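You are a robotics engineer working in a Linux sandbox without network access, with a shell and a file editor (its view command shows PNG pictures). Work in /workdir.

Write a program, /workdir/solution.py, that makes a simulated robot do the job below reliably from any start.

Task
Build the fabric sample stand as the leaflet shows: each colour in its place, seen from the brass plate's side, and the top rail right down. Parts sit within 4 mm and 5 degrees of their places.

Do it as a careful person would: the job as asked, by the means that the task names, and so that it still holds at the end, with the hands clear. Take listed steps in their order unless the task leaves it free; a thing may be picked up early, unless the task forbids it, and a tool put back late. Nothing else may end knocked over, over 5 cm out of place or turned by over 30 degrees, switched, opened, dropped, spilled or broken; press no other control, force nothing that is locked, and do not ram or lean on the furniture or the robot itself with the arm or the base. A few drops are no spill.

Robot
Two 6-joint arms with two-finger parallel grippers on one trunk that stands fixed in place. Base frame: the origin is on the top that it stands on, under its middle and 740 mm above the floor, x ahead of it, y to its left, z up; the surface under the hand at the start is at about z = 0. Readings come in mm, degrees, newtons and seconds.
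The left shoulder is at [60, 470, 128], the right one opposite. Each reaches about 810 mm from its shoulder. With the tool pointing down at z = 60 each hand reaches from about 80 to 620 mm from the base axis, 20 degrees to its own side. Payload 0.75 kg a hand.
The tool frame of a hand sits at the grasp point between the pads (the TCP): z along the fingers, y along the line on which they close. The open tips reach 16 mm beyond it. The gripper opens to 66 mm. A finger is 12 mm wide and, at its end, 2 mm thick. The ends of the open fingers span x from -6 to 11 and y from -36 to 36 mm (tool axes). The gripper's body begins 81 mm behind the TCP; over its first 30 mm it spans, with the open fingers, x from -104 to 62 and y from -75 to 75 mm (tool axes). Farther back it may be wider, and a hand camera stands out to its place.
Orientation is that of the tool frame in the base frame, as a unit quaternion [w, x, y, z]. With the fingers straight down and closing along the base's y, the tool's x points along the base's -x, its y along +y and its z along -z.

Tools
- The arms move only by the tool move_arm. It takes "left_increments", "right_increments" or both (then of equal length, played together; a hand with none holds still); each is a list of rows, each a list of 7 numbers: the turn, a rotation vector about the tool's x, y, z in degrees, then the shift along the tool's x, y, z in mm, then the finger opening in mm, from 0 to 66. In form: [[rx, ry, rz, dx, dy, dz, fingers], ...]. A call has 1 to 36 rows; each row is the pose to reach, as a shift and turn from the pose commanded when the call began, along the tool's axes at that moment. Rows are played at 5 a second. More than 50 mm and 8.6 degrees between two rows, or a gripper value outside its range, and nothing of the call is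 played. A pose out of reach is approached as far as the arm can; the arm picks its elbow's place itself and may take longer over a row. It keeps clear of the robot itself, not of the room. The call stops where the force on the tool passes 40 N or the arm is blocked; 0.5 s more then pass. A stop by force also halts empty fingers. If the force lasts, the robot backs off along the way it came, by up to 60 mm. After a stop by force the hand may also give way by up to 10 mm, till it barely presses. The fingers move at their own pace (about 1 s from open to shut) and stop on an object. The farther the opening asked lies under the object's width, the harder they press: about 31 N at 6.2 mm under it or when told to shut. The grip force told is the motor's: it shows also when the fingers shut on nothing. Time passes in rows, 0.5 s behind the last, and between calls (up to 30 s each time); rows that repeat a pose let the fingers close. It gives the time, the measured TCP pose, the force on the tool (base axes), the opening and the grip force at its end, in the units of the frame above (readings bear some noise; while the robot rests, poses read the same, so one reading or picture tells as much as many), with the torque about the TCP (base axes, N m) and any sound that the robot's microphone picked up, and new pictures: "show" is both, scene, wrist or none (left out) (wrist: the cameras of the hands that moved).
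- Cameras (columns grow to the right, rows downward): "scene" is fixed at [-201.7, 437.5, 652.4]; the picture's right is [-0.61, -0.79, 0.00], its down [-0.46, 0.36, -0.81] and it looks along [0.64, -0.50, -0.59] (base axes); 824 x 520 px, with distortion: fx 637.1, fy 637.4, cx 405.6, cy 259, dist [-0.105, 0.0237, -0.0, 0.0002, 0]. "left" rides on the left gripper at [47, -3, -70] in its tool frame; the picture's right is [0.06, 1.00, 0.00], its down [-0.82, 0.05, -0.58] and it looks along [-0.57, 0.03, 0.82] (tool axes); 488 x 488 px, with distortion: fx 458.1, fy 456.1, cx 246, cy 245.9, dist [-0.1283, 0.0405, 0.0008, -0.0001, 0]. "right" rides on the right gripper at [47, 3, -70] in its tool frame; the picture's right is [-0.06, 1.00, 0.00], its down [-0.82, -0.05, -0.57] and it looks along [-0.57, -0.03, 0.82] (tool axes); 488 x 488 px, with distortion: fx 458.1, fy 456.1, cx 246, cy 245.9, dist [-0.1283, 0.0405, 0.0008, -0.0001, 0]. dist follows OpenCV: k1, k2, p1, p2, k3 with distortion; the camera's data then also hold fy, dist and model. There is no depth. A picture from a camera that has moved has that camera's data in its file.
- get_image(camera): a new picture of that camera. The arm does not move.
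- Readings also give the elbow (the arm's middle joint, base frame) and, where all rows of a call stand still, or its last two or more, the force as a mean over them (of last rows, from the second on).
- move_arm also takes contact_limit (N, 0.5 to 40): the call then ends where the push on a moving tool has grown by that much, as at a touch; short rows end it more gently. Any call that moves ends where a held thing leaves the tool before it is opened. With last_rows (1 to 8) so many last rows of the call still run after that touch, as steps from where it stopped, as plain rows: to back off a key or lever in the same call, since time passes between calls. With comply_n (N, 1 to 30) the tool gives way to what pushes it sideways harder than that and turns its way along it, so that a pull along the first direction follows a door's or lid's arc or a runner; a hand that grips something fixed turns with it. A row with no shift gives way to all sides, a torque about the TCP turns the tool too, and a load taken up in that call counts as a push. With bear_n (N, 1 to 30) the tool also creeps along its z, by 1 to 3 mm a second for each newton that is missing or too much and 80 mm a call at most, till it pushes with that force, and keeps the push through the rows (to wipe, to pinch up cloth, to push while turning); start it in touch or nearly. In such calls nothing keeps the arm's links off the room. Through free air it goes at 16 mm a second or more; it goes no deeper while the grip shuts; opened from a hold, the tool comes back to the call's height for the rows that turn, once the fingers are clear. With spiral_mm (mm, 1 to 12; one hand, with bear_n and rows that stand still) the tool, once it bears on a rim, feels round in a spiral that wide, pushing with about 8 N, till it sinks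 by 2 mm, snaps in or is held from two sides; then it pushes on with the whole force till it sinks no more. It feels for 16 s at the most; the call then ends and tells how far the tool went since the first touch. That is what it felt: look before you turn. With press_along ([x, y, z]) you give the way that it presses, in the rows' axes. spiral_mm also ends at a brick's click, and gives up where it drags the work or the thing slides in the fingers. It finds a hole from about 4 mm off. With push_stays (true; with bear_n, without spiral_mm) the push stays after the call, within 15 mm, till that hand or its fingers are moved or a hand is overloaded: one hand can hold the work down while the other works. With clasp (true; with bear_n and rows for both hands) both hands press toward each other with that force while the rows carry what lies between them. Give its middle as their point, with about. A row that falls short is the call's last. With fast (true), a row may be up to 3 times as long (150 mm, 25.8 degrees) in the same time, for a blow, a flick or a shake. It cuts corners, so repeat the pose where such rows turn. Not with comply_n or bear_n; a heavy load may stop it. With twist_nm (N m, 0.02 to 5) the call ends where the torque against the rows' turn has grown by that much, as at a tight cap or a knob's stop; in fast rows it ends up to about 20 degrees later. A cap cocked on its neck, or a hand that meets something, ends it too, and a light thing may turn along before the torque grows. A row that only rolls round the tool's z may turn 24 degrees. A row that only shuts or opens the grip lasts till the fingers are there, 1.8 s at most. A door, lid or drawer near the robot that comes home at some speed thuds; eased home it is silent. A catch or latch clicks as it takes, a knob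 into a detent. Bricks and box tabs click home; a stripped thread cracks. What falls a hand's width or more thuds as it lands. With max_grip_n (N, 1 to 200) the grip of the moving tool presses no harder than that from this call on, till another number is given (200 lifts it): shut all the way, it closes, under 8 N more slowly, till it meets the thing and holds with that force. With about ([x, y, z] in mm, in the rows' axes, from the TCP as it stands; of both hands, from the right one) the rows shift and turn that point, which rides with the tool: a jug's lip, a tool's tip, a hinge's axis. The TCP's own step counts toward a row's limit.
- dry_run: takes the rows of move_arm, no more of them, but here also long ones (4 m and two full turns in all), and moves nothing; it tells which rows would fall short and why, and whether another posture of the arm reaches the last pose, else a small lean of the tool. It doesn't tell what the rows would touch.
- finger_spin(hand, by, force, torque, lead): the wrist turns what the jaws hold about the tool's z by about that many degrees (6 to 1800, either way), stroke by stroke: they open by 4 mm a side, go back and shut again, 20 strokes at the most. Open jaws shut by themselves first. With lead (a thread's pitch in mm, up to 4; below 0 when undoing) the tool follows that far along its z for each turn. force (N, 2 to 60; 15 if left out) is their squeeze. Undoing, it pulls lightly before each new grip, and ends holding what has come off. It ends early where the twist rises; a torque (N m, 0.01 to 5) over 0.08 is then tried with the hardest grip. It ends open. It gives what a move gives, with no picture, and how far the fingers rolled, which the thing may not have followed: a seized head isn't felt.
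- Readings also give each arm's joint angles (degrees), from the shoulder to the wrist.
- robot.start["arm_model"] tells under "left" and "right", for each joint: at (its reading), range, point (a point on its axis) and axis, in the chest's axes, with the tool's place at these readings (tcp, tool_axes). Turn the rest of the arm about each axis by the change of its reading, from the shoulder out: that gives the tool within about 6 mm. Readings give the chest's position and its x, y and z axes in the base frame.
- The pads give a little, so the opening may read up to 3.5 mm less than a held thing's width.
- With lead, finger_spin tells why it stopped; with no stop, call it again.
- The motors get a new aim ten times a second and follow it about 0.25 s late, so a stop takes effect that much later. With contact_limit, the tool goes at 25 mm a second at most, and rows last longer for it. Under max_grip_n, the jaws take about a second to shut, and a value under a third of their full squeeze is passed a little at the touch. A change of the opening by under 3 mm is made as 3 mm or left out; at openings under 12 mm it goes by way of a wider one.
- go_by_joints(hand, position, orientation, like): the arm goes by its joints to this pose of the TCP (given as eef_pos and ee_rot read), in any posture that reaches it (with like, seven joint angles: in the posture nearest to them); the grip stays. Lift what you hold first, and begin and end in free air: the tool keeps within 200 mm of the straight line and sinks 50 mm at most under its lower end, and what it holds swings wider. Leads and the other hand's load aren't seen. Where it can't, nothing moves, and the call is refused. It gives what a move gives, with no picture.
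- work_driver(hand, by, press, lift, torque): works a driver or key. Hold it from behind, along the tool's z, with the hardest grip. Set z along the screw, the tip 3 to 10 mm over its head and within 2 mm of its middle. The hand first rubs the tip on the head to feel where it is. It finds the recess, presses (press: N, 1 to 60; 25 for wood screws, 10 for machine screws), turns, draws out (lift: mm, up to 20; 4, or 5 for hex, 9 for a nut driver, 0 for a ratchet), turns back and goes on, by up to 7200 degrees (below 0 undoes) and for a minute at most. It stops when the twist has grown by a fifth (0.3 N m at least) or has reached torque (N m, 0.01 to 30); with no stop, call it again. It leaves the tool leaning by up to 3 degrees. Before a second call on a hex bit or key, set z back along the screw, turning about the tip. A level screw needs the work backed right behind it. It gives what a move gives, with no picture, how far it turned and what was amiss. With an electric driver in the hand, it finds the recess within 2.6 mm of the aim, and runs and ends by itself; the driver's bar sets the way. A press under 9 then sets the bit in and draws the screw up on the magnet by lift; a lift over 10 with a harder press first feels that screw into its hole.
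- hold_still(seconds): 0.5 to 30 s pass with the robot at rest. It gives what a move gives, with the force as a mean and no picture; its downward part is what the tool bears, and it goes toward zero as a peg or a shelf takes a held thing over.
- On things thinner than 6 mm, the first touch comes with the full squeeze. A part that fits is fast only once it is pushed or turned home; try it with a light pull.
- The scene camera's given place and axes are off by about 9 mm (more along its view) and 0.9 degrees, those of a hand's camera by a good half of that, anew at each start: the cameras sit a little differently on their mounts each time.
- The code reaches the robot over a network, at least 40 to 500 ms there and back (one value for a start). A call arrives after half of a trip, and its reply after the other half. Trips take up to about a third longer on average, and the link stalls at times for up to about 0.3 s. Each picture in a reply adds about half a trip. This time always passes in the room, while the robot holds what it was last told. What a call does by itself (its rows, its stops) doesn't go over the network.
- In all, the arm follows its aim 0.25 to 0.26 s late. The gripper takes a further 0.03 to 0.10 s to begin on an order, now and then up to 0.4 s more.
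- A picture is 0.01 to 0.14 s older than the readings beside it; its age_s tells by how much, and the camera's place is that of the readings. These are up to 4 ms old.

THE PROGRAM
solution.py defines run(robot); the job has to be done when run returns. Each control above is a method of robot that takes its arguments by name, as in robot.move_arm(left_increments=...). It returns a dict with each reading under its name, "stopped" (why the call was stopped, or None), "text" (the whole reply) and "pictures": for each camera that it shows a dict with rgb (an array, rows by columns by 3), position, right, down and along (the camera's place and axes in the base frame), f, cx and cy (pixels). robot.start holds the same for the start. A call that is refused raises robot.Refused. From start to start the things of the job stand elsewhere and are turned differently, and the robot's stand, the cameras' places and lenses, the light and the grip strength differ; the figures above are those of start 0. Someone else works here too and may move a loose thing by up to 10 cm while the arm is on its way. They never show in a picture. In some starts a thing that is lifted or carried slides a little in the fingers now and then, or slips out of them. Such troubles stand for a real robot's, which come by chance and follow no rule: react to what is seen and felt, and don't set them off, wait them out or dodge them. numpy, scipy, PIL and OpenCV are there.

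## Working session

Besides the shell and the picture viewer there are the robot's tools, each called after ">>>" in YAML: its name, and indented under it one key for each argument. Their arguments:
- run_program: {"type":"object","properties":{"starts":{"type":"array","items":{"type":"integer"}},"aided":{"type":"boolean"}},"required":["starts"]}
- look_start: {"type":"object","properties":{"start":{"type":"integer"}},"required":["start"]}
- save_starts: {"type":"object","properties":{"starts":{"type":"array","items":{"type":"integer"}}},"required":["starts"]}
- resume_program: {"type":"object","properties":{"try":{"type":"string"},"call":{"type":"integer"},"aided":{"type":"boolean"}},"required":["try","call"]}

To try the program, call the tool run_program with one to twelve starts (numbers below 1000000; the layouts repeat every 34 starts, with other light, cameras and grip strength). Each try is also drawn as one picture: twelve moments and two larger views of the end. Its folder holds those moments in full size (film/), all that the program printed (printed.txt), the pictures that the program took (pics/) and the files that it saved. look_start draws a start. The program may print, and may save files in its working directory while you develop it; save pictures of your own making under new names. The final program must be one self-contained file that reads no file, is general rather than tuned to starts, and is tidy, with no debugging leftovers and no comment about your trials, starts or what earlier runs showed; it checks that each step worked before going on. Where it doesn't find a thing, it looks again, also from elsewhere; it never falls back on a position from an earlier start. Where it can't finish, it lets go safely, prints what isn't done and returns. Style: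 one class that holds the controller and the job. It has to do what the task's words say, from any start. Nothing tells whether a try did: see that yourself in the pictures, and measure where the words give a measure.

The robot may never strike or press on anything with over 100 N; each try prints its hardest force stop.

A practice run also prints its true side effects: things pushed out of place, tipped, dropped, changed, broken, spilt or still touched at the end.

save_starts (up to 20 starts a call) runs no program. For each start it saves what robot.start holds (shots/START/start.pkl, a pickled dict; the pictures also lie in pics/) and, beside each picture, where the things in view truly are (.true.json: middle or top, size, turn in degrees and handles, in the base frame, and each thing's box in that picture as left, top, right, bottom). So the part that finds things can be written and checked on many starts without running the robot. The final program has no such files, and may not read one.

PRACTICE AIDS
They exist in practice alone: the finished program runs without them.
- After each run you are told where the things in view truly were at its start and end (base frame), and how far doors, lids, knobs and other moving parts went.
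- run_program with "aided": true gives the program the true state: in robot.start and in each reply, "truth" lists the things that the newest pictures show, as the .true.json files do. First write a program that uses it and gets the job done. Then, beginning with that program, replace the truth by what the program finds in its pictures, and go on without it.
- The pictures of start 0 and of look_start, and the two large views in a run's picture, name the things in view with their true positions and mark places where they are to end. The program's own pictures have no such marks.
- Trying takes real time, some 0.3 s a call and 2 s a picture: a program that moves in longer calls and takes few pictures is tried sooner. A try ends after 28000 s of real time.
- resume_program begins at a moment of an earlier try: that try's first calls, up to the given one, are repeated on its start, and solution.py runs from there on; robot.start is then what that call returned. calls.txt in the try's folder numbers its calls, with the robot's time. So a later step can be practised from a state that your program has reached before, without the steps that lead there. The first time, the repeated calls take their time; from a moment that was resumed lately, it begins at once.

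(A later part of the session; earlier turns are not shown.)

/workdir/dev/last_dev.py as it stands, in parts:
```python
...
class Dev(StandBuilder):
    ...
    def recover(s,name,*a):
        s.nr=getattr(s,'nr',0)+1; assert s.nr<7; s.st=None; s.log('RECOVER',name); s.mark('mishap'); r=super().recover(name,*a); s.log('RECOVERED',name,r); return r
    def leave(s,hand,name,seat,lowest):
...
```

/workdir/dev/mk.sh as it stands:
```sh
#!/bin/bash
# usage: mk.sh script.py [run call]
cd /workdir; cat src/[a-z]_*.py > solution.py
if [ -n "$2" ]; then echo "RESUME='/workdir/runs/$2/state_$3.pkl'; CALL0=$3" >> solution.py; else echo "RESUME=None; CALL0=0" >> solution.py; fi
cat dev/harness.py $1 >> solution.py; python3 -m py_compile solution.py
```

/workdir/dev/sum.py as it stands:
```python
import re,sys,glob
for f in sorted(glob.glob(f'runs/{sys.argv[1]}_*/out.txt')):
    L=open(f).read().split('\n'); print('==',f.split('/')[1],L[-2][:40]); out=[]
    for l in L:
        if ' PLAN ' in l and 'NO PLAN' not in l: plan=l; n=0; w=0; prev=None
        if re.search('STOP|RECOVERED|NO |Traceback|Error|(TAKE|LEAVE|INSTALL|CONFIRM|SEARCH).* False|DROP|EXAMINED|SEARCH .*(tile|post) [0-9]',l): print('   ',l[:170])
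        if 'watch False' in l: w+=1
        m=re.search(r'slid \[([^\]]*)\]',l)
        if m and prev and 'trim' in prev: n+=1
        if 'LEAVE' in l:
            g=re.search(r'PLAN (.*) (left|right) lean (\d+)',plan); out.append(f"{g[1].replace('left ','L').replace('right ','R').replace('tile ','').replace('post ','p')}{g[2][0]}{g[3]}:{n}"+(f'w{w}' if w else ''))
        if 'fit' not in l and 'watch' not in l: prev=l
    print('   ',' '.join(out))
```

>>> run_program:
  starts: [238,231,239,240,241,242,243,244,245,246]
  aided: true

```text
start 238: the program ran to its end; ended at 2386 s after 1026 calls; force stops 0; side effects: none; picture: runs/049_start238/film.png
truly, at the start (base frame, mm): grooved post middle [587.0, 254.0, 81.0], turned -115.0 degrees; grooved post middle [567.0, 210.0, 81.0], turned -115.0 degrees; grooved post middle [547.0, 166.0, 81.0], turned -115.0 degrees; grooved post middle [527.0, 123.0, 81.0], turned -115.0 degrees; grooved post middle [507.0, 79.0, 81.0], turned -115.0 degrees; fabric tile middle [305.0, -394.0, 34.0], turned -111.0 degrees; fabric tile middle [375.0, 188.0, 34.0], turned -105.0 degrees; fabric tile middle [283.0, 214.0, 34.0], turned -105.0 degrees; fabric tile middle [395.0, -428.0, 34.0], turned -111.0 degrees; fabric tile middle [422.0, 176.0, 34.0], turned -105.0 degrees; fabric tile middle [350.0, -411.0, 34.0], turned -111.0 degrees; fabric tile middle [260.0, -377.0, 34.0], turned -111.0 degrees; fabric tile middle [329.0, 201.0, 34.0], turned -105.0 degrees; top rail middle [468.0, -136.0, 10.0], turned 85.0 degrees; sample stand base middle [335.0, -100.0, 17.0], turned -90.0 degrees; tile holder middle [352.0, 195.0, 10.0], turned -105.0 degrees
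truly, at the end (base frame, mm): grooved post middle [335.0, -236.0, 85.0], turned -90.0 degrees; grooved post middle [335.0, -168.0, 85.0], turned -90.0 degrees; grooved post middle [335.0, -100.0, 85.0], turned -90.0 degrees; grooved post middle [335.0, -32.0, 85.0], turned -90.0 degrees; grooved post middle [335.0, 36.0, 85.0], turned -90.0 degrees; fabric tile middle [335.0, 2.0, 62.0], turned -89.0 degrees; fabric tile middle [335.0, -66.0, 62.0], turned -90.0 degrees; fabric tile middle [335.0, -133.0, 62.0], turned -90.0 degrees; fabric tile middle [335.0, -202.0, 62.0], turned -90.0 degrees; fabric tile middle [335.0, 3.0, 119.0], turned -89.0 degrees; fabric tile middle [335.0, -65.0, 119.0], turned -90.0 degrees; fabric tile middle [335.0, -134.0, 119.0], turned -90.0 degrees; fabric tile middle [335.0, -202.0, 119.0], turned -90.0 degrees; top rail middle [336.0, -98.0, 159.0], turned 90.0 degrees; tile holder middle [329.0, -403.0, 10.0], turned -111.0 degrees; model vase middle [313.0, 472.0, 19.0], turned -90.0 degrees
the post slipped out of the fingers
the post slipped out of the fingers
the tile slipped out of the fingers
the tile slipped out of the fingers
The stand is built.

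start 231: the program ran to its end; ended at 2076 s after 757 calls; force stops 0; side effects: none; picture: runs/049_start231/film.png
truly, at the start (base frame, mm): grooved post middle [513.0, 359.0, 81.0], turned -101.0 degrees; grooved post middle [504.0, 312.0, 81.0], turned -101.0 degrees; grooved post middle [495.0, 265.0, 81.0], turned -101.0 degrees; grooved post middle [486.0, 217.0, 81.0], turned -101.0 degrees; grooved post middle [477.0, 170.0, 81.0], turned -101.0 degrees; fabric tile middle [220.0, -348.0, 34.0], turned -105.0 degrees; fabric tile middle [352.0, 205.0, 34.0], turned -95.0 degrees; fabric tile middle [257.0, 215.0, 34.0], turned -95.0 degrees; fabric tile middle [313.0, -372.0, 34.0], turned -105.0 degrees; fabric tile middle [400.0, 201.0, 34.0], turned -95.0 degrees; fabric tile middle [267.0, -360.0, 34.0], turned -105.0 degrees; fabric tile middle [174.0, -335.0, 34.0], turned -105.0 degrees; fabric tile middle [304.0, 210.0, 34.0], turned -95.0 degrees; top rail middle [460.0, -236.0, 10.0], turned -92.0 degrees; sample stand base middle [335.0, -50.0, 17.0], turned -90.0 degrees; tile holder middle [328.0, 208.0, 10.0], turned -95.0 degrees
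truly, at the end (base frame, mm): grooved post middle [335.0, -186.0, 85.0], turned -90.0 degrees; grooved post middle [335.0, -118.0, 85.0], turned -90.0 degrees; grooved post middle [335.0, -49.0, 85.0], turned -90.0 degrees; grooved post middle [335.0, 19.0, 85.0], turned -90.0 degrees; grooved post middle [335.0, 86.0, 85.0], turned -90.0 degrees; fabric tile middle [335.0, 52.0, 62.0], turned 90.0 degrees; fabric tile middle [335.0, -15.0, 62.0], turned -90.0 degrees; fabric tile middle [335.0, -84.0, 62.0], turned -90.0 degrees; fabric tile middle [335.0, -152.0, 62.0], turned -90.0 degrees; fabric tile middle [335.0, 53.0, 119.0], turned -90.0 degrees; fabric tile middle [335.0, -15.0, 119.0], turned -90.0 degrees; fabric tile middle [335.0, -82.0, 119.0], turned -90.0 degrees; fabric tile middle [335.0, -151.0, 119.0], turned -90.0 degrees; top rail middle [335.0, -49.0, 159.0], turned -90.0 degrees; tile holder middle [244.0, -354.0, 10.0], turned -105.0 degrees; model vase middle [313.0, 522.0, 19.0], turned -90.0 degrees
the post slipped out of the fingers
the post slipped out of the fingers
the tile slipped out of the fingers
the tile slipped out of the fingers
The stand is built.

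start 239: the program ran to its end; ended at 2468 s after 1042 calls; force stops 0; side effects: none; picture: runs/049_start239/film.png
truly, at the start (base frame, mm): grooved post middle [578.0, 267.0, 81.0], turned -112.0 degrees; grooved post middle [559.0, 222.0, 81.0], turned -112.0 degrees; grooved post middle [541.0, 178.0, 81.0], turned -112.0 degrees; grooved post middle [523.0, 134.0, 81.0], turned -112.0 degrees; grooved post middle [505.0, 89.0, 81.0], turned -112.0 degrees; fabric tile middle [211.0, -354.0, 34.0], turned -100.0 degrees; fabric tile middle [276.0, 145.0, 34.0], turned -88.0 degrees; fabric tile middle [324.0, 146.0, 34.0], turned -88.0 degrees; fabric tile middle [258.0, -362.0, 34.0], turned -100.0 degrees; fabric tile middle [163.0, -346.0, 34.0], turned -100.0 degrees; fabric tile middle [228.0, 144.0, 34.0], turned -88.0 degrees; top rail middle [451.0, -226.0, 10.0], turned -87.0 degrees; sample stand base middle [335.0, -100.0, 17.0], turned -90.0 degrees; tile holder middle [252.0, 144.0, 10.0], turned -88.0 degrees; sample stand leaflet middle [626.0, -181.0, 133.0], turned -91.0 degrees; model vase middle [313.0, 472.0, 19.0], turned -90.0 degrees
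truly, at the end (base frame, mm): grooved post middle [335.0, -236.0, 85.0], turned -90.0 degrees; grooved post middle [335.0, -168.0, 85.0], turned -91.0 degrees; grooved post middle [335.0, -100.0, 85.0], turned -90.0 degrees; grooved post middle [335.0, -31.0, 85.0], turned -90.0 degrees; grooved post middle [335.0, 36.0, 85.0], turned -90.0 degrees; fabric tile middle [335.0, 3.0, 62.0], turned -90.0 degrees; fabric tile middle [335.0, -65.0, 62.0], turned -90.0 degrees; fabric tile middle [335.0, -134.0, 62.0], turned -90.0 degrees; fabric tile middle [335.0, -202.0, 62.0], turned -90.0 degrees; fabric tile middle [335.0, 3.0, 119.0], turned -90.0 degrees; fabric tile middle [335.0, -65.0, 119.0], turned -90.0 degrees; fabric tile middle [335.0, -133.0, 119.0], turned -90.0 degrees; fabric tile middle [336.0, -202.0, 119.0], turned -90.0 degrees; top rail middle [336.0, -100.0, 159.0], turned -90.0 degrees; tile holder middle [235.0, -358.0, 10.0], turned -100.0 degrees; model drawer middle [390.0, 463.0, 10.0], turned -90.0 degrees
the post slipped out of the fingers
the post slipped out of the fingers
the tile slipped out of the fingers
the tile slipped out of the fingers
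The stand is built.

start 240: the program ran to its end; ended at 1862 s after 735 calls; force stops 0; side effects: none; picture: runs/049_start240/film.png
truly, at the start (base frame, mm): grooved post middle [509.0, 309.0, 81.0], turned -79.0 degrees; grooved post middle [518.0, 262.0, 81.0], turned -79.0 degrees; grooved post middle [527.0, 214.0, 81.0], turned -79.0 degrees; grooved post middle [536.0, 167.0, 81.0], turned -79.0 degrees; grooved post middle [545.0, 120.0, 81.0], turned -79.0 degrees; fabric tile middle [282.0, -296.0, 34.0], turned -90.0 degrees; fabric tile middle [309.0, 240.0, 34.0], turned -66.0 degrees; fabric tile middle [221.0, 202.0, 34.0], turned -66.0 degrees; fabric tile middle [378.0, -295.0, 34.0], turned -90.0 degrees; fabric tile middle [353.0, 259.0, 34.0], turned -66.0 degrees; fabric tile middle [330.0, -295.0, 34.0], turned -90.0 degrees; fabric tile middle [234.0, -296.0, 34.0], turned -90.0 degrees; fabric tile middle [265.0, 221.0, 34.0], turned -66.0 degrees; top rail middle [453.0, -282.0, 10.0], turned -97.0 degrees; tile holder middle [306.0, -296.0, 10.0], turned -90.0 degrees; tile holder middle [287.0, 231.0, 10.0], turned -66.0 degrees
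truly, at the end (base frame, mm): grooved post middle [335.0, -185.0, 85.0], turned -90.0 degrees; grooved post middle [335.0, -118.0, 85.0], turned -90.0 degrees; grooved post middle [335.0, -50.0, 85.0], turned -90.0 degrees; grooved post middle [335.0, 18.0, 85.0], turned -90.0 degrees; grooved post middle [335.0, 86.0, 85.0], turned -90.0 degrees; fabric tile middle [335.0, 52.0, 62.0], turned -90.0 degrees; fabric tile middle [336.0, -16.0, 62.0], turned -90.0 degrees; fabric tile middle [336.0, -83.0, 62.0], turned -90.0 degrees; fabric tile middle [335.0, -152.0, 62.0], turned -90.0 degrees; fabric tile middle [335.0, 52.0, 119.0], turned -90.0 degrees; fabric tile middle [336.0, -16.0, 119.0], turned -90.0 degrees; fabric tile middle [335.0, -83.0, 119.0], turned -90.0 degrees; fabric tile middle [336.0, -151.0, 119.0], turned -90.0 degrees; top rail middle [336.0, -47.0, 159.0], turned -90.0 degrees; tile holder middle [306.0, -295.0, 10.0], turned -90.0 degrees; model vase middle [313.0, 522.0, 19.0], turned -90.0 degrees
the post slipped out of the fingers
the tile slipped out of the fingers
the tile slipped out of the fingers
The stand is built.

start 241: the program ran to its end; ended at 1978 s after 730 calls; force stops 0; side effects: none; picture: runs/049_start241/film.png
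truly, at the start (base frame, mm): grooved post middle [477.0, 391.0, 81.0], turned -96.0 degrees; grooved post middle [472.0, 344.0, 81.0], turned -96.0 degrees; grooved post middle [468.0, 296.0, 81.0], turned -96.0 degrees; grooved post middle [463.0, 248.0, 81.0], turned -96.0 degrees; grooved post middle [458.0, 200.0, 81.0], turned -96.0 degrees; fabric tile middle [259.0, -265.0, 34.0], turned -123.0 degrees; fabric tile middle [284.0, 239.0, 34.0], turned -95.0 degrees; fabric tile middle [188.0, 248.0, 34.0], turned -95.0 degrees; fabric tile middle [340.0, -317.0, 34.0], turned -123.0 degrees; fabric tile middle [332.0, 235.0, 34.0], turned -95.0 degrees; fabric tile middle [299.0, -291.0, 34.0], turned -123.0 degrees; fabric tile middle [219.0, -239.0, 34.0], turned -123.0 degrees; fabric tile middle [236.0, 243.0, 34.0], turned -95.0 degrees; top rail middle [424.0, -185.0, 10.0], turned -93.0 degrees; tile holder middle [279.0, -278.0, 10.0], turned -123.0 degrees; model vase middle [263.0, 572.0, 19.0], turned -90.0 degrees
truly, at the end (base frame, mm): grooved post middle [285.0, -136.0, 85.0], turned -90.0 degrees; grooved post middle [285.0, -68.0, 85.0], turned -90.0 degrees; grooved post middle [285.0, 0.0, 85.0], turned -90.0 degrees; grooved post middle [285.0, 68.0, 85.0], turned -90.0 degrees; grooved post middle [285.0, 136.0, 85.0], turned -90.0 degrees; fabric tile middle [285.0, 102.0, 62.0], turned -90.0 degrees; fabric tile middle [285.0, 34.0, 62.0], turned -89.0 degrees; fabric tile middle [285.0, -34.0, 62.0], turned -90.0 degrees; fabric tile middle [286.0, -102.0, 62.0], turned -90.0 degrees; fabric tile middle [285.0, 103.0, 119.0], turned -90.0 degrees; fabric tile middle [285.0, 34.0, 119.0], turned -90.0 degrees; fabric tile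 middle [285.0, -33.0, 119.0], turned -90.0 degrees; fabric tile middle [285.0, -102.0, 119.0], turned -90.0 degrees; top rail middle [285.0, 1.0, 159.0], turned -90.0 degrees; tile holder middle [276.0, -275.0, 10.0], turned -122.0 degrees; tile holder middle [260.0, 241.0, 10.0], turned -95.0 degrees
the post slipped out of the fingers
the post slipped out of the fingers
the tile slipped out of the fingers
the tile slipped out of the fingers
The stand is built.

start 242: the program ran to its end; ended at 2095 s after 830 calls; force stops 0; side effects: none; picture: runs/049_start242/film.png
truly, at the start (base frame, mm): grooved post middle [549.0, 263.0, 81.0], turned -98.0 degrees; grooved post middle [543.0, 216.0, 81.0], turned -98.0 degrees; grooved post middle [537.0, 168.0, 81.0], turned -98.0 degrees; grooved post middle [530.0, 120.0, 81.0], turned -98.0 degrees; grooved post middle [524.0, 73.0, 81.0], turned -98.0 degrees; fabric tile middle [265.0, -335.0, 34.0], turned -97.0 degrees; fabric tile middle [328.0, 159.0, 34.0], turned -113.0 degrees; fabric tile middle [240.0, 196.0, 34.0], turned -113.0 degrees; fabric tile middle [360.0, -346.0, 34.0], turned -97.0 degrees; fabric tile middle [372.0, 140.0, 34.0], turned -113.0 degrees; fabric tile middle [313.0, -341.0, 34.0], turned -97.0 degrees; fabric tile middle [217.0, -330.0, 34.0], turned -97.0 degrees; fabric tile middle [284.0, 177.0, 34.0], turned -113.0 degrees; top rail middle [466.0, -249.0, 10.0], turned -91.0 degrees; sample stand base middle [335.0, -100.0, 17.0], turned -90.0 degrees; tile holder middle [306.0, 168.0, 10.0], turned -113.0 degrees
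truly, at the end (base frame, mm): grooved post middle [335.0, -236.0, 85.0], turned -90.0 degrees; grooved post middle [335.0, -168.0, 85.0], turned -90.0 degrees; grooved post middle [335.0, -100.0, 85.0], turned -90.0 degrees; grooved post middle [335.0, -32.0, 85.0], turned -90.0 degrees; grooved post middle [335.0, 36.0, 85.0], turned -90.0 degrees; fabric tile middle [335.0, 2.0, 62.0], turned -90.0 degrees; fabric tile middle [335.0, -66.0, 62.0], turned -90.0 degrees; fabric tile middle [336.0, -133.0, 62.0], turned -90.0 degrees; fabric tile middle [335.0, -202.0, 62.0], turned -91.0 degrees; fabric tile middle [335.0, 3.0, 119.0], turned -89.0 degrees; fabric tile middle [335.0, -65.0, 119.0], turned -89.0 degrees; fabric tile middle [335.0, -133.0, 119.0], turned -90.0 degrees; fabric tile middle [335.0, -202.0, 119.0], turned -90.0 degrees; top rail middle [336.0, -99.0, 159.0], turned -90.0 degrees; tile holder middle [292.0, -338.0, 10.0], turned -96.0 degrees; model vase middle [313.0, 472.0, 19.0], turned -90.0 degrees
the post slipped out of the fingers
the post slipped out of the fingers
the tile slipped out of the fingers
the tile slipped out of the fingers
The stand is built.

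start 243: the program ran to its end; ended at 2066 s after 754 calls; force stops 0; side effects: none; picture: runs/049_start243/film.png
truly, at the start (base frame, mm): grooved post middle [475.0, 321.0, 81.0], turned -85.0 degrees; grooved post middle [479.0, 274.0, 81.0], turned -85.0 degrees; grooved post middle [483.0, 226.0, 81.0], turned -85.0 degrees; grooved post middle [487.0, 178.0, 81.0], turned -85.0 degrees; grooved post middle [491.0, 130.0, 81.0], turned -85.0 degrees; fabric tile middle [233.0, -319.0, 34.0], turned -114.0 degrees; fabric tile middle [255.0, 218.0, 34.0], turned -116.0 degrees; fabric tile middle [169.0, 260.0, 34.0], turned -116.0 degrees; fabric tile middle [320.0, -358.0, 34.0], turned -114.0 degrees; fabric tile middle [298.0, 197.0, 34.0], turned -116.0 degrees; fabric tile middle [277.0, -338.0, 34.0], turned -114.0 degrees; fabric tile middle [189.0, -299.0, 34.0], turned -114.0 degrees; fabric tile middle [212.0, 239.0, 34.0], turned -116.0 degrees; top rail middle [478.0, -161.0, 10.0], turned -90.0 degrees; tile holder middle [255.0, -329.0, 10.0], turned -114.0 degrees; tile holder middle [234.0, 229.0, 10.0], turned -116.0 degrees
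truly, at the end (base frame, mm): grooved post middle [335.0, -187.0, 85.0], turned -90.0 degrees; grooved post middle [335.0, -118.0, 85.0], turned -90.0 degrees; grooved post middle [335.0, -50.0, 85.0], turned -90.0 degrees; grooved post middle [335.0, 18.0, 85.0], turned -90.0 degrees; grooved post middle [335.0, 86.0, 85.0], turned -90.0 degrees; fabric tile middle [335.0, 52.0, 62.0], turned -90.0 degrees; fabric tile middle [335.0, -16.0, 62.0], turned -90.0 degrees; fabric tile middle [335.0, -84.0, 62.0], turned -90.0 degrees; fabric tile middle [335.0, -153.0, 62.0], turned -90.0 degrees; fabric tile middle [335.0, 52.0, 119.0], turned -90.0 degrees; fabric tile middle [334.0, -16.0, 119.0], turned -90.0 degrees; fabric tile middle [335.0, -84.0, 119.0], turned -90.0 degrees; fabric tile middle [335.0, -152.0, 119.0], turned -90.0 degrees; top rail middle [335.0, -50.0, 159.0], turned -90.0 degrees; tile holder middle [252.0, -327.0, 10.0], turned -114.0 degrees; tile holder middle [233.0, 229.0, 10.0], turned -116.0 degrees
the post slipped out of the fingers
the post slipped out of the fingers
the tile slipped out of the fingers
the tile slipped out of the fingers
The stand is built.

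start 244: the program ran to its end; ended at 2150 s after 712 calls; force stops 0; side effects: none; picture: runs/049_start244/film.png
truly, at the start (base frame, mm): grooved post middle [475.0, 336.0, 81.0], turned -78.0 degrees; grooved post middle [485.0, 289.0, 81.0], turned -78.0 degrees; grooved post middle [495.0, 242.0, 81.0], turned -78.0 degrees; grooved post middle [505.0, 195.0, 81.0], turned -78.0 degrees; grooved post middle [514.0, 148.0, 81.0], turned -78.0 degrees; fabric tile middle [259.0, -314.0, 34.0], turned -94.0 degrees; fabric tile middle [348.0, 237.0, 34.0], turned -88.0 degrees; fabric tile middle [252.0, 233.0, 34.0], turned -88.0 degrees; fabric tile middle [355.0, -320.0, 34.0], turned -94.0 degrees; fabric tile middle [396.0, 239.0, 34.0], turned -88.0 degrees; fabric tile middle [307.0, -317.0, 34.0], turned -94.0 degrees; fabric tile middle [211.0, -311.0, 34.0], turned -94.0 degrees; fabric tile middle [300.0, 235.0, 34.0], turned -88.0 degrees; top rail middle [445.0, -167.0, 10.0], turned -83.0 degrees; tile holder middle [283.0, -315.0, 10.0], turned -94.0 degrees; model window middle [467.0, 625.0, 76.0], turned -90.0 degrees
truly, at the end (base frame, mm): grooved post middle [335.0, -186.0, 85.0], turned -90.0 degrees; grooved post middle [335.0, -118.0, 85.0], turned -90.0 degrees; grooved post middle [335.0, -50.0, 85.0], turned -90.0 degrees; grooved post middle [335.0, 18.0, 85.0], turned -90.0 degrees; grooved post middle [335.0, 86.0, 85.0], turned -90.0 degrees; fabric tile middle [335.0, 52.0, 62.0], turned -90.0 degrees; fabric tile middle [335.0, -16.0, 62.0], turned -89.0 degrees; fabric tile middle [336.0, -84.0, 62.0], turned -90.0 degrees; fabric tile middle [335.0, -151.0, 62.0], turned -90.0 degrees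; fabric tile middle [336.0, 53.0, 119.0], turned -90.0 degrees; fabric tile middle [335.0, -16.0, 119.0], turned -90.0 degrees; fabric tile middle [335.0, -83.0, 119.0], turned -89.0 degrees; fabric tile middle [336.0, -151.0, 119.0], turned -90.0 degrees; top rail middle [336.0, -48.0, 159.0], turned -90.0 degrees; tile holder middle [284.0, -315.0, 10.0], turned -94.0 degrees; tile holder middle [326.0, 236.0, 10.0], turned -88.0 degrees
the post slipped out of the fingers
the tile slipped out of the fingers
the tile slipped out of the fingers
The stand is built.

start 245: the program ran to its end; ended at 2103 s after 761 calls; force stops 0; side effects: none; picture: runs/049_start245/film.png
truly, at the start (base frame, mm): grooved post middle [480.0, 360.0, 81.0], turned -84.0 degrees; grooved post middle [484.0, 313.0, 81.0], turned -84.0 degrees; grooved post middle [489.0, 265.0, 81.0], turned -84.0 degrees; grooved post middle [494.0, 217.0, 81.0], turned -84.0 degrees; grooved post middle [499.0, 169.0, 81.0], turned -84.0 degrees; fabric tile middle [262.0, -358.0, 34.0], turned -89.0 degrees; fabric tile middle [288.0, 187.0, 34.0], turned -88.0 degrees; fabric tile middle [192.0, 183.0, 34.0], turned -88.0 degrees; fabric tile middle [358.0, -357.0, 34.0], turned -89.0 degrees; fabric tile middle [336.0, 188.0, 34.0], turned -88.0 degrees; fabric tile middle [310.0, -358.0, 34.0], turned -89.0 degrees; fabric tile middle [214.0, -359.0, 34.0], turned -89.0 degrees; fabric tile middle [240.0, 185.0, 34.0], turned -88.0 degrees; top rail middle [460.0, -321.0, 10.0], turned -87.0 degrees; tile holder middle [286.0, -358.0, 10.0], turned -89.0 degrees; tile holder middle [264.0, 186.0, 10.0], turned -88.0 degrees
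truly, at the end (base frame, mm): grooved post middle [335.0, -186.0, 85.0], turned -90.0 degrees; grooved post middle [335.0, -117.0, 85.0], turned -90.0 degrees; grooved post middle [335.0, -50.0, 85.0], turned -90.0 degrees; grooved post middle [335.0, 18.0, 85.0], turned -90.0 degrees; grooved post middle [335.0, 86.0, 85.0], turned -90.0 degrees; fabric tile middle [335.0, 52.0, 62.0], turned -90.0 degrees; fabric tile middle [335.0, -16.0, 62.0], turned -90.0 degrees; fabric tile middle [335.0, -83.0, 62.0], turned -89.0 degrees; fabric tile middle [335.0, -152.0, 62.0], turned -90.0 degrees; fabric tile middle [335.0, 52.0, 119.0], turned -90.0 degrees; fabric tile middle [335.0, -16.0, 119.0], turned -90.0 degrees; fabric tile middle [336.0, -83.0, 119.0], turned -90.0 degrees; fabric tile middle [336.0, -151.0, 119.0], turned -90.0 degrees; top rail middle [335.0, -49.0, 159.0], turned -90.0 degrees; tile holder middle [287.0, -358.0, 10.0], turned -89.0 degrees; model vase middle [313.0, 522.0, 19.0], turned -90.0 degrees
the post slipped out of the fingers
the post slipped out of the fingers
the tile slipped out of the fingers
the tile slipped out of the fingers
The stand is built.

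start 246: the program ran to its end; ended at 2202 s after 761 calls; force stops 0; side effects: none; picture: runs/049_start246/film.png
truly, at the start (base frame, mm): grooved post middle [535.0, 313.0, 81.0], turned -87.0 degrees; grooved post middle [538.0, 265.0, 81.0], turned -87.0 degrees; grooved post middle [540.0, 217.0, 81.0], turned -87.0 degrees; grooved post middle [543.0, 169.0, 81.0], turned -87.0 degrees; grooved post middle [546.0, 121.0, 81.0], turned -87.0 degrees; fabric tile middle [314.0, -329.0, 34.0], turned -116.0 degrees; fabric tile middle [406.0, 255.0, 34.0], turned -73.0 degrees; fabric tile middle [314.0, 228.0, 34.0], turned -73.0 degrees; fabric tile middle [401.0, -372.0, 34.0], turned -116.0 degrees; fabric tile middle [452.0, 269.0, 34.0], turned -73.0 degrees; fabric tile middle [358.0, -350.0, 34.0], turned -116.0 degrees; fabric tile middle [271.0, -308.0, 34.0], turned -116.0 degrees; fabric tile middle [360.0, 242.0, 34.0], turned -73.0 degrees; top rail middle [476.0, -272.0, 10.0], turned -91.0 degrees; tile holder middle [336.0, -340.0, 10.0], turned -116.0 degrees; model vase middle [313.0, 522.0, 19.0], turned -90.0 degrees
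truly, at the end (base frame, mm): grooved post middle [335.0, -186.0, 85.0], turned -90.0 degrees; grooved post middle [335.0, -118.0, 85.0], turned -90.0 degrees; grooved post middle [335.0, -50.0, 85.0], turned -90.0 degrees; grooved post middle [335.0, 18.0, 85.0], turned -90.0 degrees; grooved post middle [335.0, 86.0, 85.0], turned -90.0 degrees; fabric tile middle [335.0, 53.0, 62.0], turned -90.0 degrees; fabric tile middle [336.0, -16.0, 62.0], turned -90.0 degrees; fabric tile middle [335.0, -84.0, 62.0], turned -90.0 degrees; fabric tile middle [335.0, -152.0, 62.0], turned -90.0 degrees; fabric tile middle [335.0, 52.0, 119.0], turned -90.0 degrees; fabric tile middle [336.0, -16.0, 119.0], turned -90.0 degrees; fabric tile middle [335.0, -84.0, 119.0], turned -89.0 degrees; fabric tile middle [335.0, -151.0, 119.0], turned -90.0 degrees; top rail middle [336.0, -49.0, 159.0], turned -90.0 degrees; tile holder middle [337.0, -340.0, 10.0], turned -116.0 degrees; tile holder middle [383.0, 248.0, 10.0], turned -73.0 degrees
the post slipped out of the fingers
the post slipped out of the fingers
the tile slipped out of the fingers
the tile slipped out of the fingers
The stand is built.
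```

```bash
cd /workdir && cat dev/s7.py; dev/mk.sh dev/s7.py && sed -i 's/assert s.nr<7/assert s.nr<10/' solution.py; python3 dev/sum.py 049 | grep -v 'DROP\|RECOVERED' | cut -c1-200
```

```text
def script(b):
    rng=np.random.default_rng(int(abs(b.robot.start['left_eef_pos'][0])*10+b.robot.start['pictures']['left']['f']*100))
    todo={f'post {rng.integers(5)}',f'left tile {rng.integers(4)}',f'right tile {rng.integers(4)}'}
    if rng.random()<0.5: todo.add('rail')
    b.log('DROPS',todo); follow=Dev.follow
    def dropping(s,hand,path,**k):
        name=s.load(hand)
        if name in todo and not s.arms[hand].gap and len(path)>6 and norm(np.ptp(path,axis=0))>15:
            todo.discard(name); f=rng.uniform(0.05,0.8); follow(s,hand,path[:max(1,int(len(path)*f))]); s.log('DROP',name,round(f,2),coords(s.pose(name)).round())
            s.robot.move_arm(**{hand+'_increments':[[0,0,0,0,0,0,40.0 if name!='rail' else 60.]]*3}); s.fingers(hand,0)
        return follow(s,hand,path,**k)
    Dev.follow=dropping
    b.build()
== 049_start231 [754 t2062 c355] MARK rail
    p4l60:1 p3l45:1 p2l25:1 p1l25:1 p0l25:1 R1r40:1 L2l30:1 L0l40:1 R3r0:1 L3l10:1 R2r20:1 R0r10:1 L1l0:0 L1r0:1 railr10:1
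== 049_start238 [1023 t2373 c372] MARK rail
    p4l35:1 p4r15:1 p3l35:1 p3r15:1 p2l45:1 p2r15:1 p1l45:1 p0l35:1 R1r20:2 L2l40:1 L0r40:1 R3r0:1 L3l30:1 R2r10:1 R0r0:1 L1l0:0 L1r0:1 railr10:1
== 049_start239 [1039 t2454 c388] MARK rail
    p4l35:3 p4r15:1 p3l35:1 p3r15:1 p2l45:1 p1l45:1 p0l35:1 R1r20:1 L2r30:1 L0r30:1 R3r0:1 L3l20:1 R2r10:1 R0r0:1 L1r40:1 railr0:1
== 049_start240 [732 t1847 c288] MARK rail
    p4l60:1 p3l45:1 p2l25:1 p1l25:1 p0l45:1 R1r40:1 L2l20:1 L0l30:1 R3r0:1 L3l10:1 R2r30:1 R0r10:1 L1l0:0 L1r0:1 railr10:1
== 049_start241 [727 t1963 c374] MARK rail
    [126 t409 c104] NO ROUTE right [ 37.36 -44.3  148.6   28.33  43.37 -54.51] [113.5  -21.13 103.45 -28.48  97.95  85.88]
    p4l35:1 p3l35:1 p2l25:1 p1l0:1 p0l25:1 R1r30:1 L2l10:1 L0l20:1 R3r0:1 L3l10:1 R2r30:1 R0r10:1 L1l40:1 railr20:1
== 049_start242 [827 t2080 c349] MARK rail
    p4l60:2 p4r15:1 p3l60:1 p2l45:1 p1l35:1 p0l35:1 R1r30:1 L2l40:1 L0r40:1 R3r0:1 L3l30:1 R2r10:1 R0r0:1 L1r40:1 railr0:1
== 049_start243 [751 t2053 c348] MARK rail
    [699 t1890 c307] TAKE rail False 66.0 [  5.    9.  -59.    0.1   0.4  -0.7]
    p4l60:1 p3l45:1 p2l35:1 p1l15:1 p0l35:1 R1r30:1 L2l30:1 L0l40:1 R3r0:1 L3l10:1 R2r10:1 R0r10:1 L1l0:0 L1r0:1 railr20:1
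== 049_start244 [709 t2135 c289] MARK rail
    p4l60:1 p3l45:1 p2l25:1 p1l15:1 p0l25:1 R1r40:1 L2l30:1 L0l40:1 R3r0:1 L3l10:1 R2r20:1 R0r10:1 L1l0:0 L1r0:1 railr10:2
== 049_start245 [758 t2089 c370] MARK rail
    p4l60:1 p3l60:1 p2l35:1 p1l15:1 p0l15:1 R1r40:1 L2l30:1 L0r40:1 R3r0:1 L3l10:1 R2r30:1 R0r10:1 L1l0:0 L1r0:1 railr10:1
== 049_start246 [758 t2187 c325] MARK rail
    p4l60:1 p3l45:1 p2l45:1 p1l45:1 p0l35:1 R1r40:1 L2l30:1 L0l40:1 R3r0:1 L3l20:1 R2r20:1 R0r10:1 L1l0:0 L1r0:1 railr10:3
```

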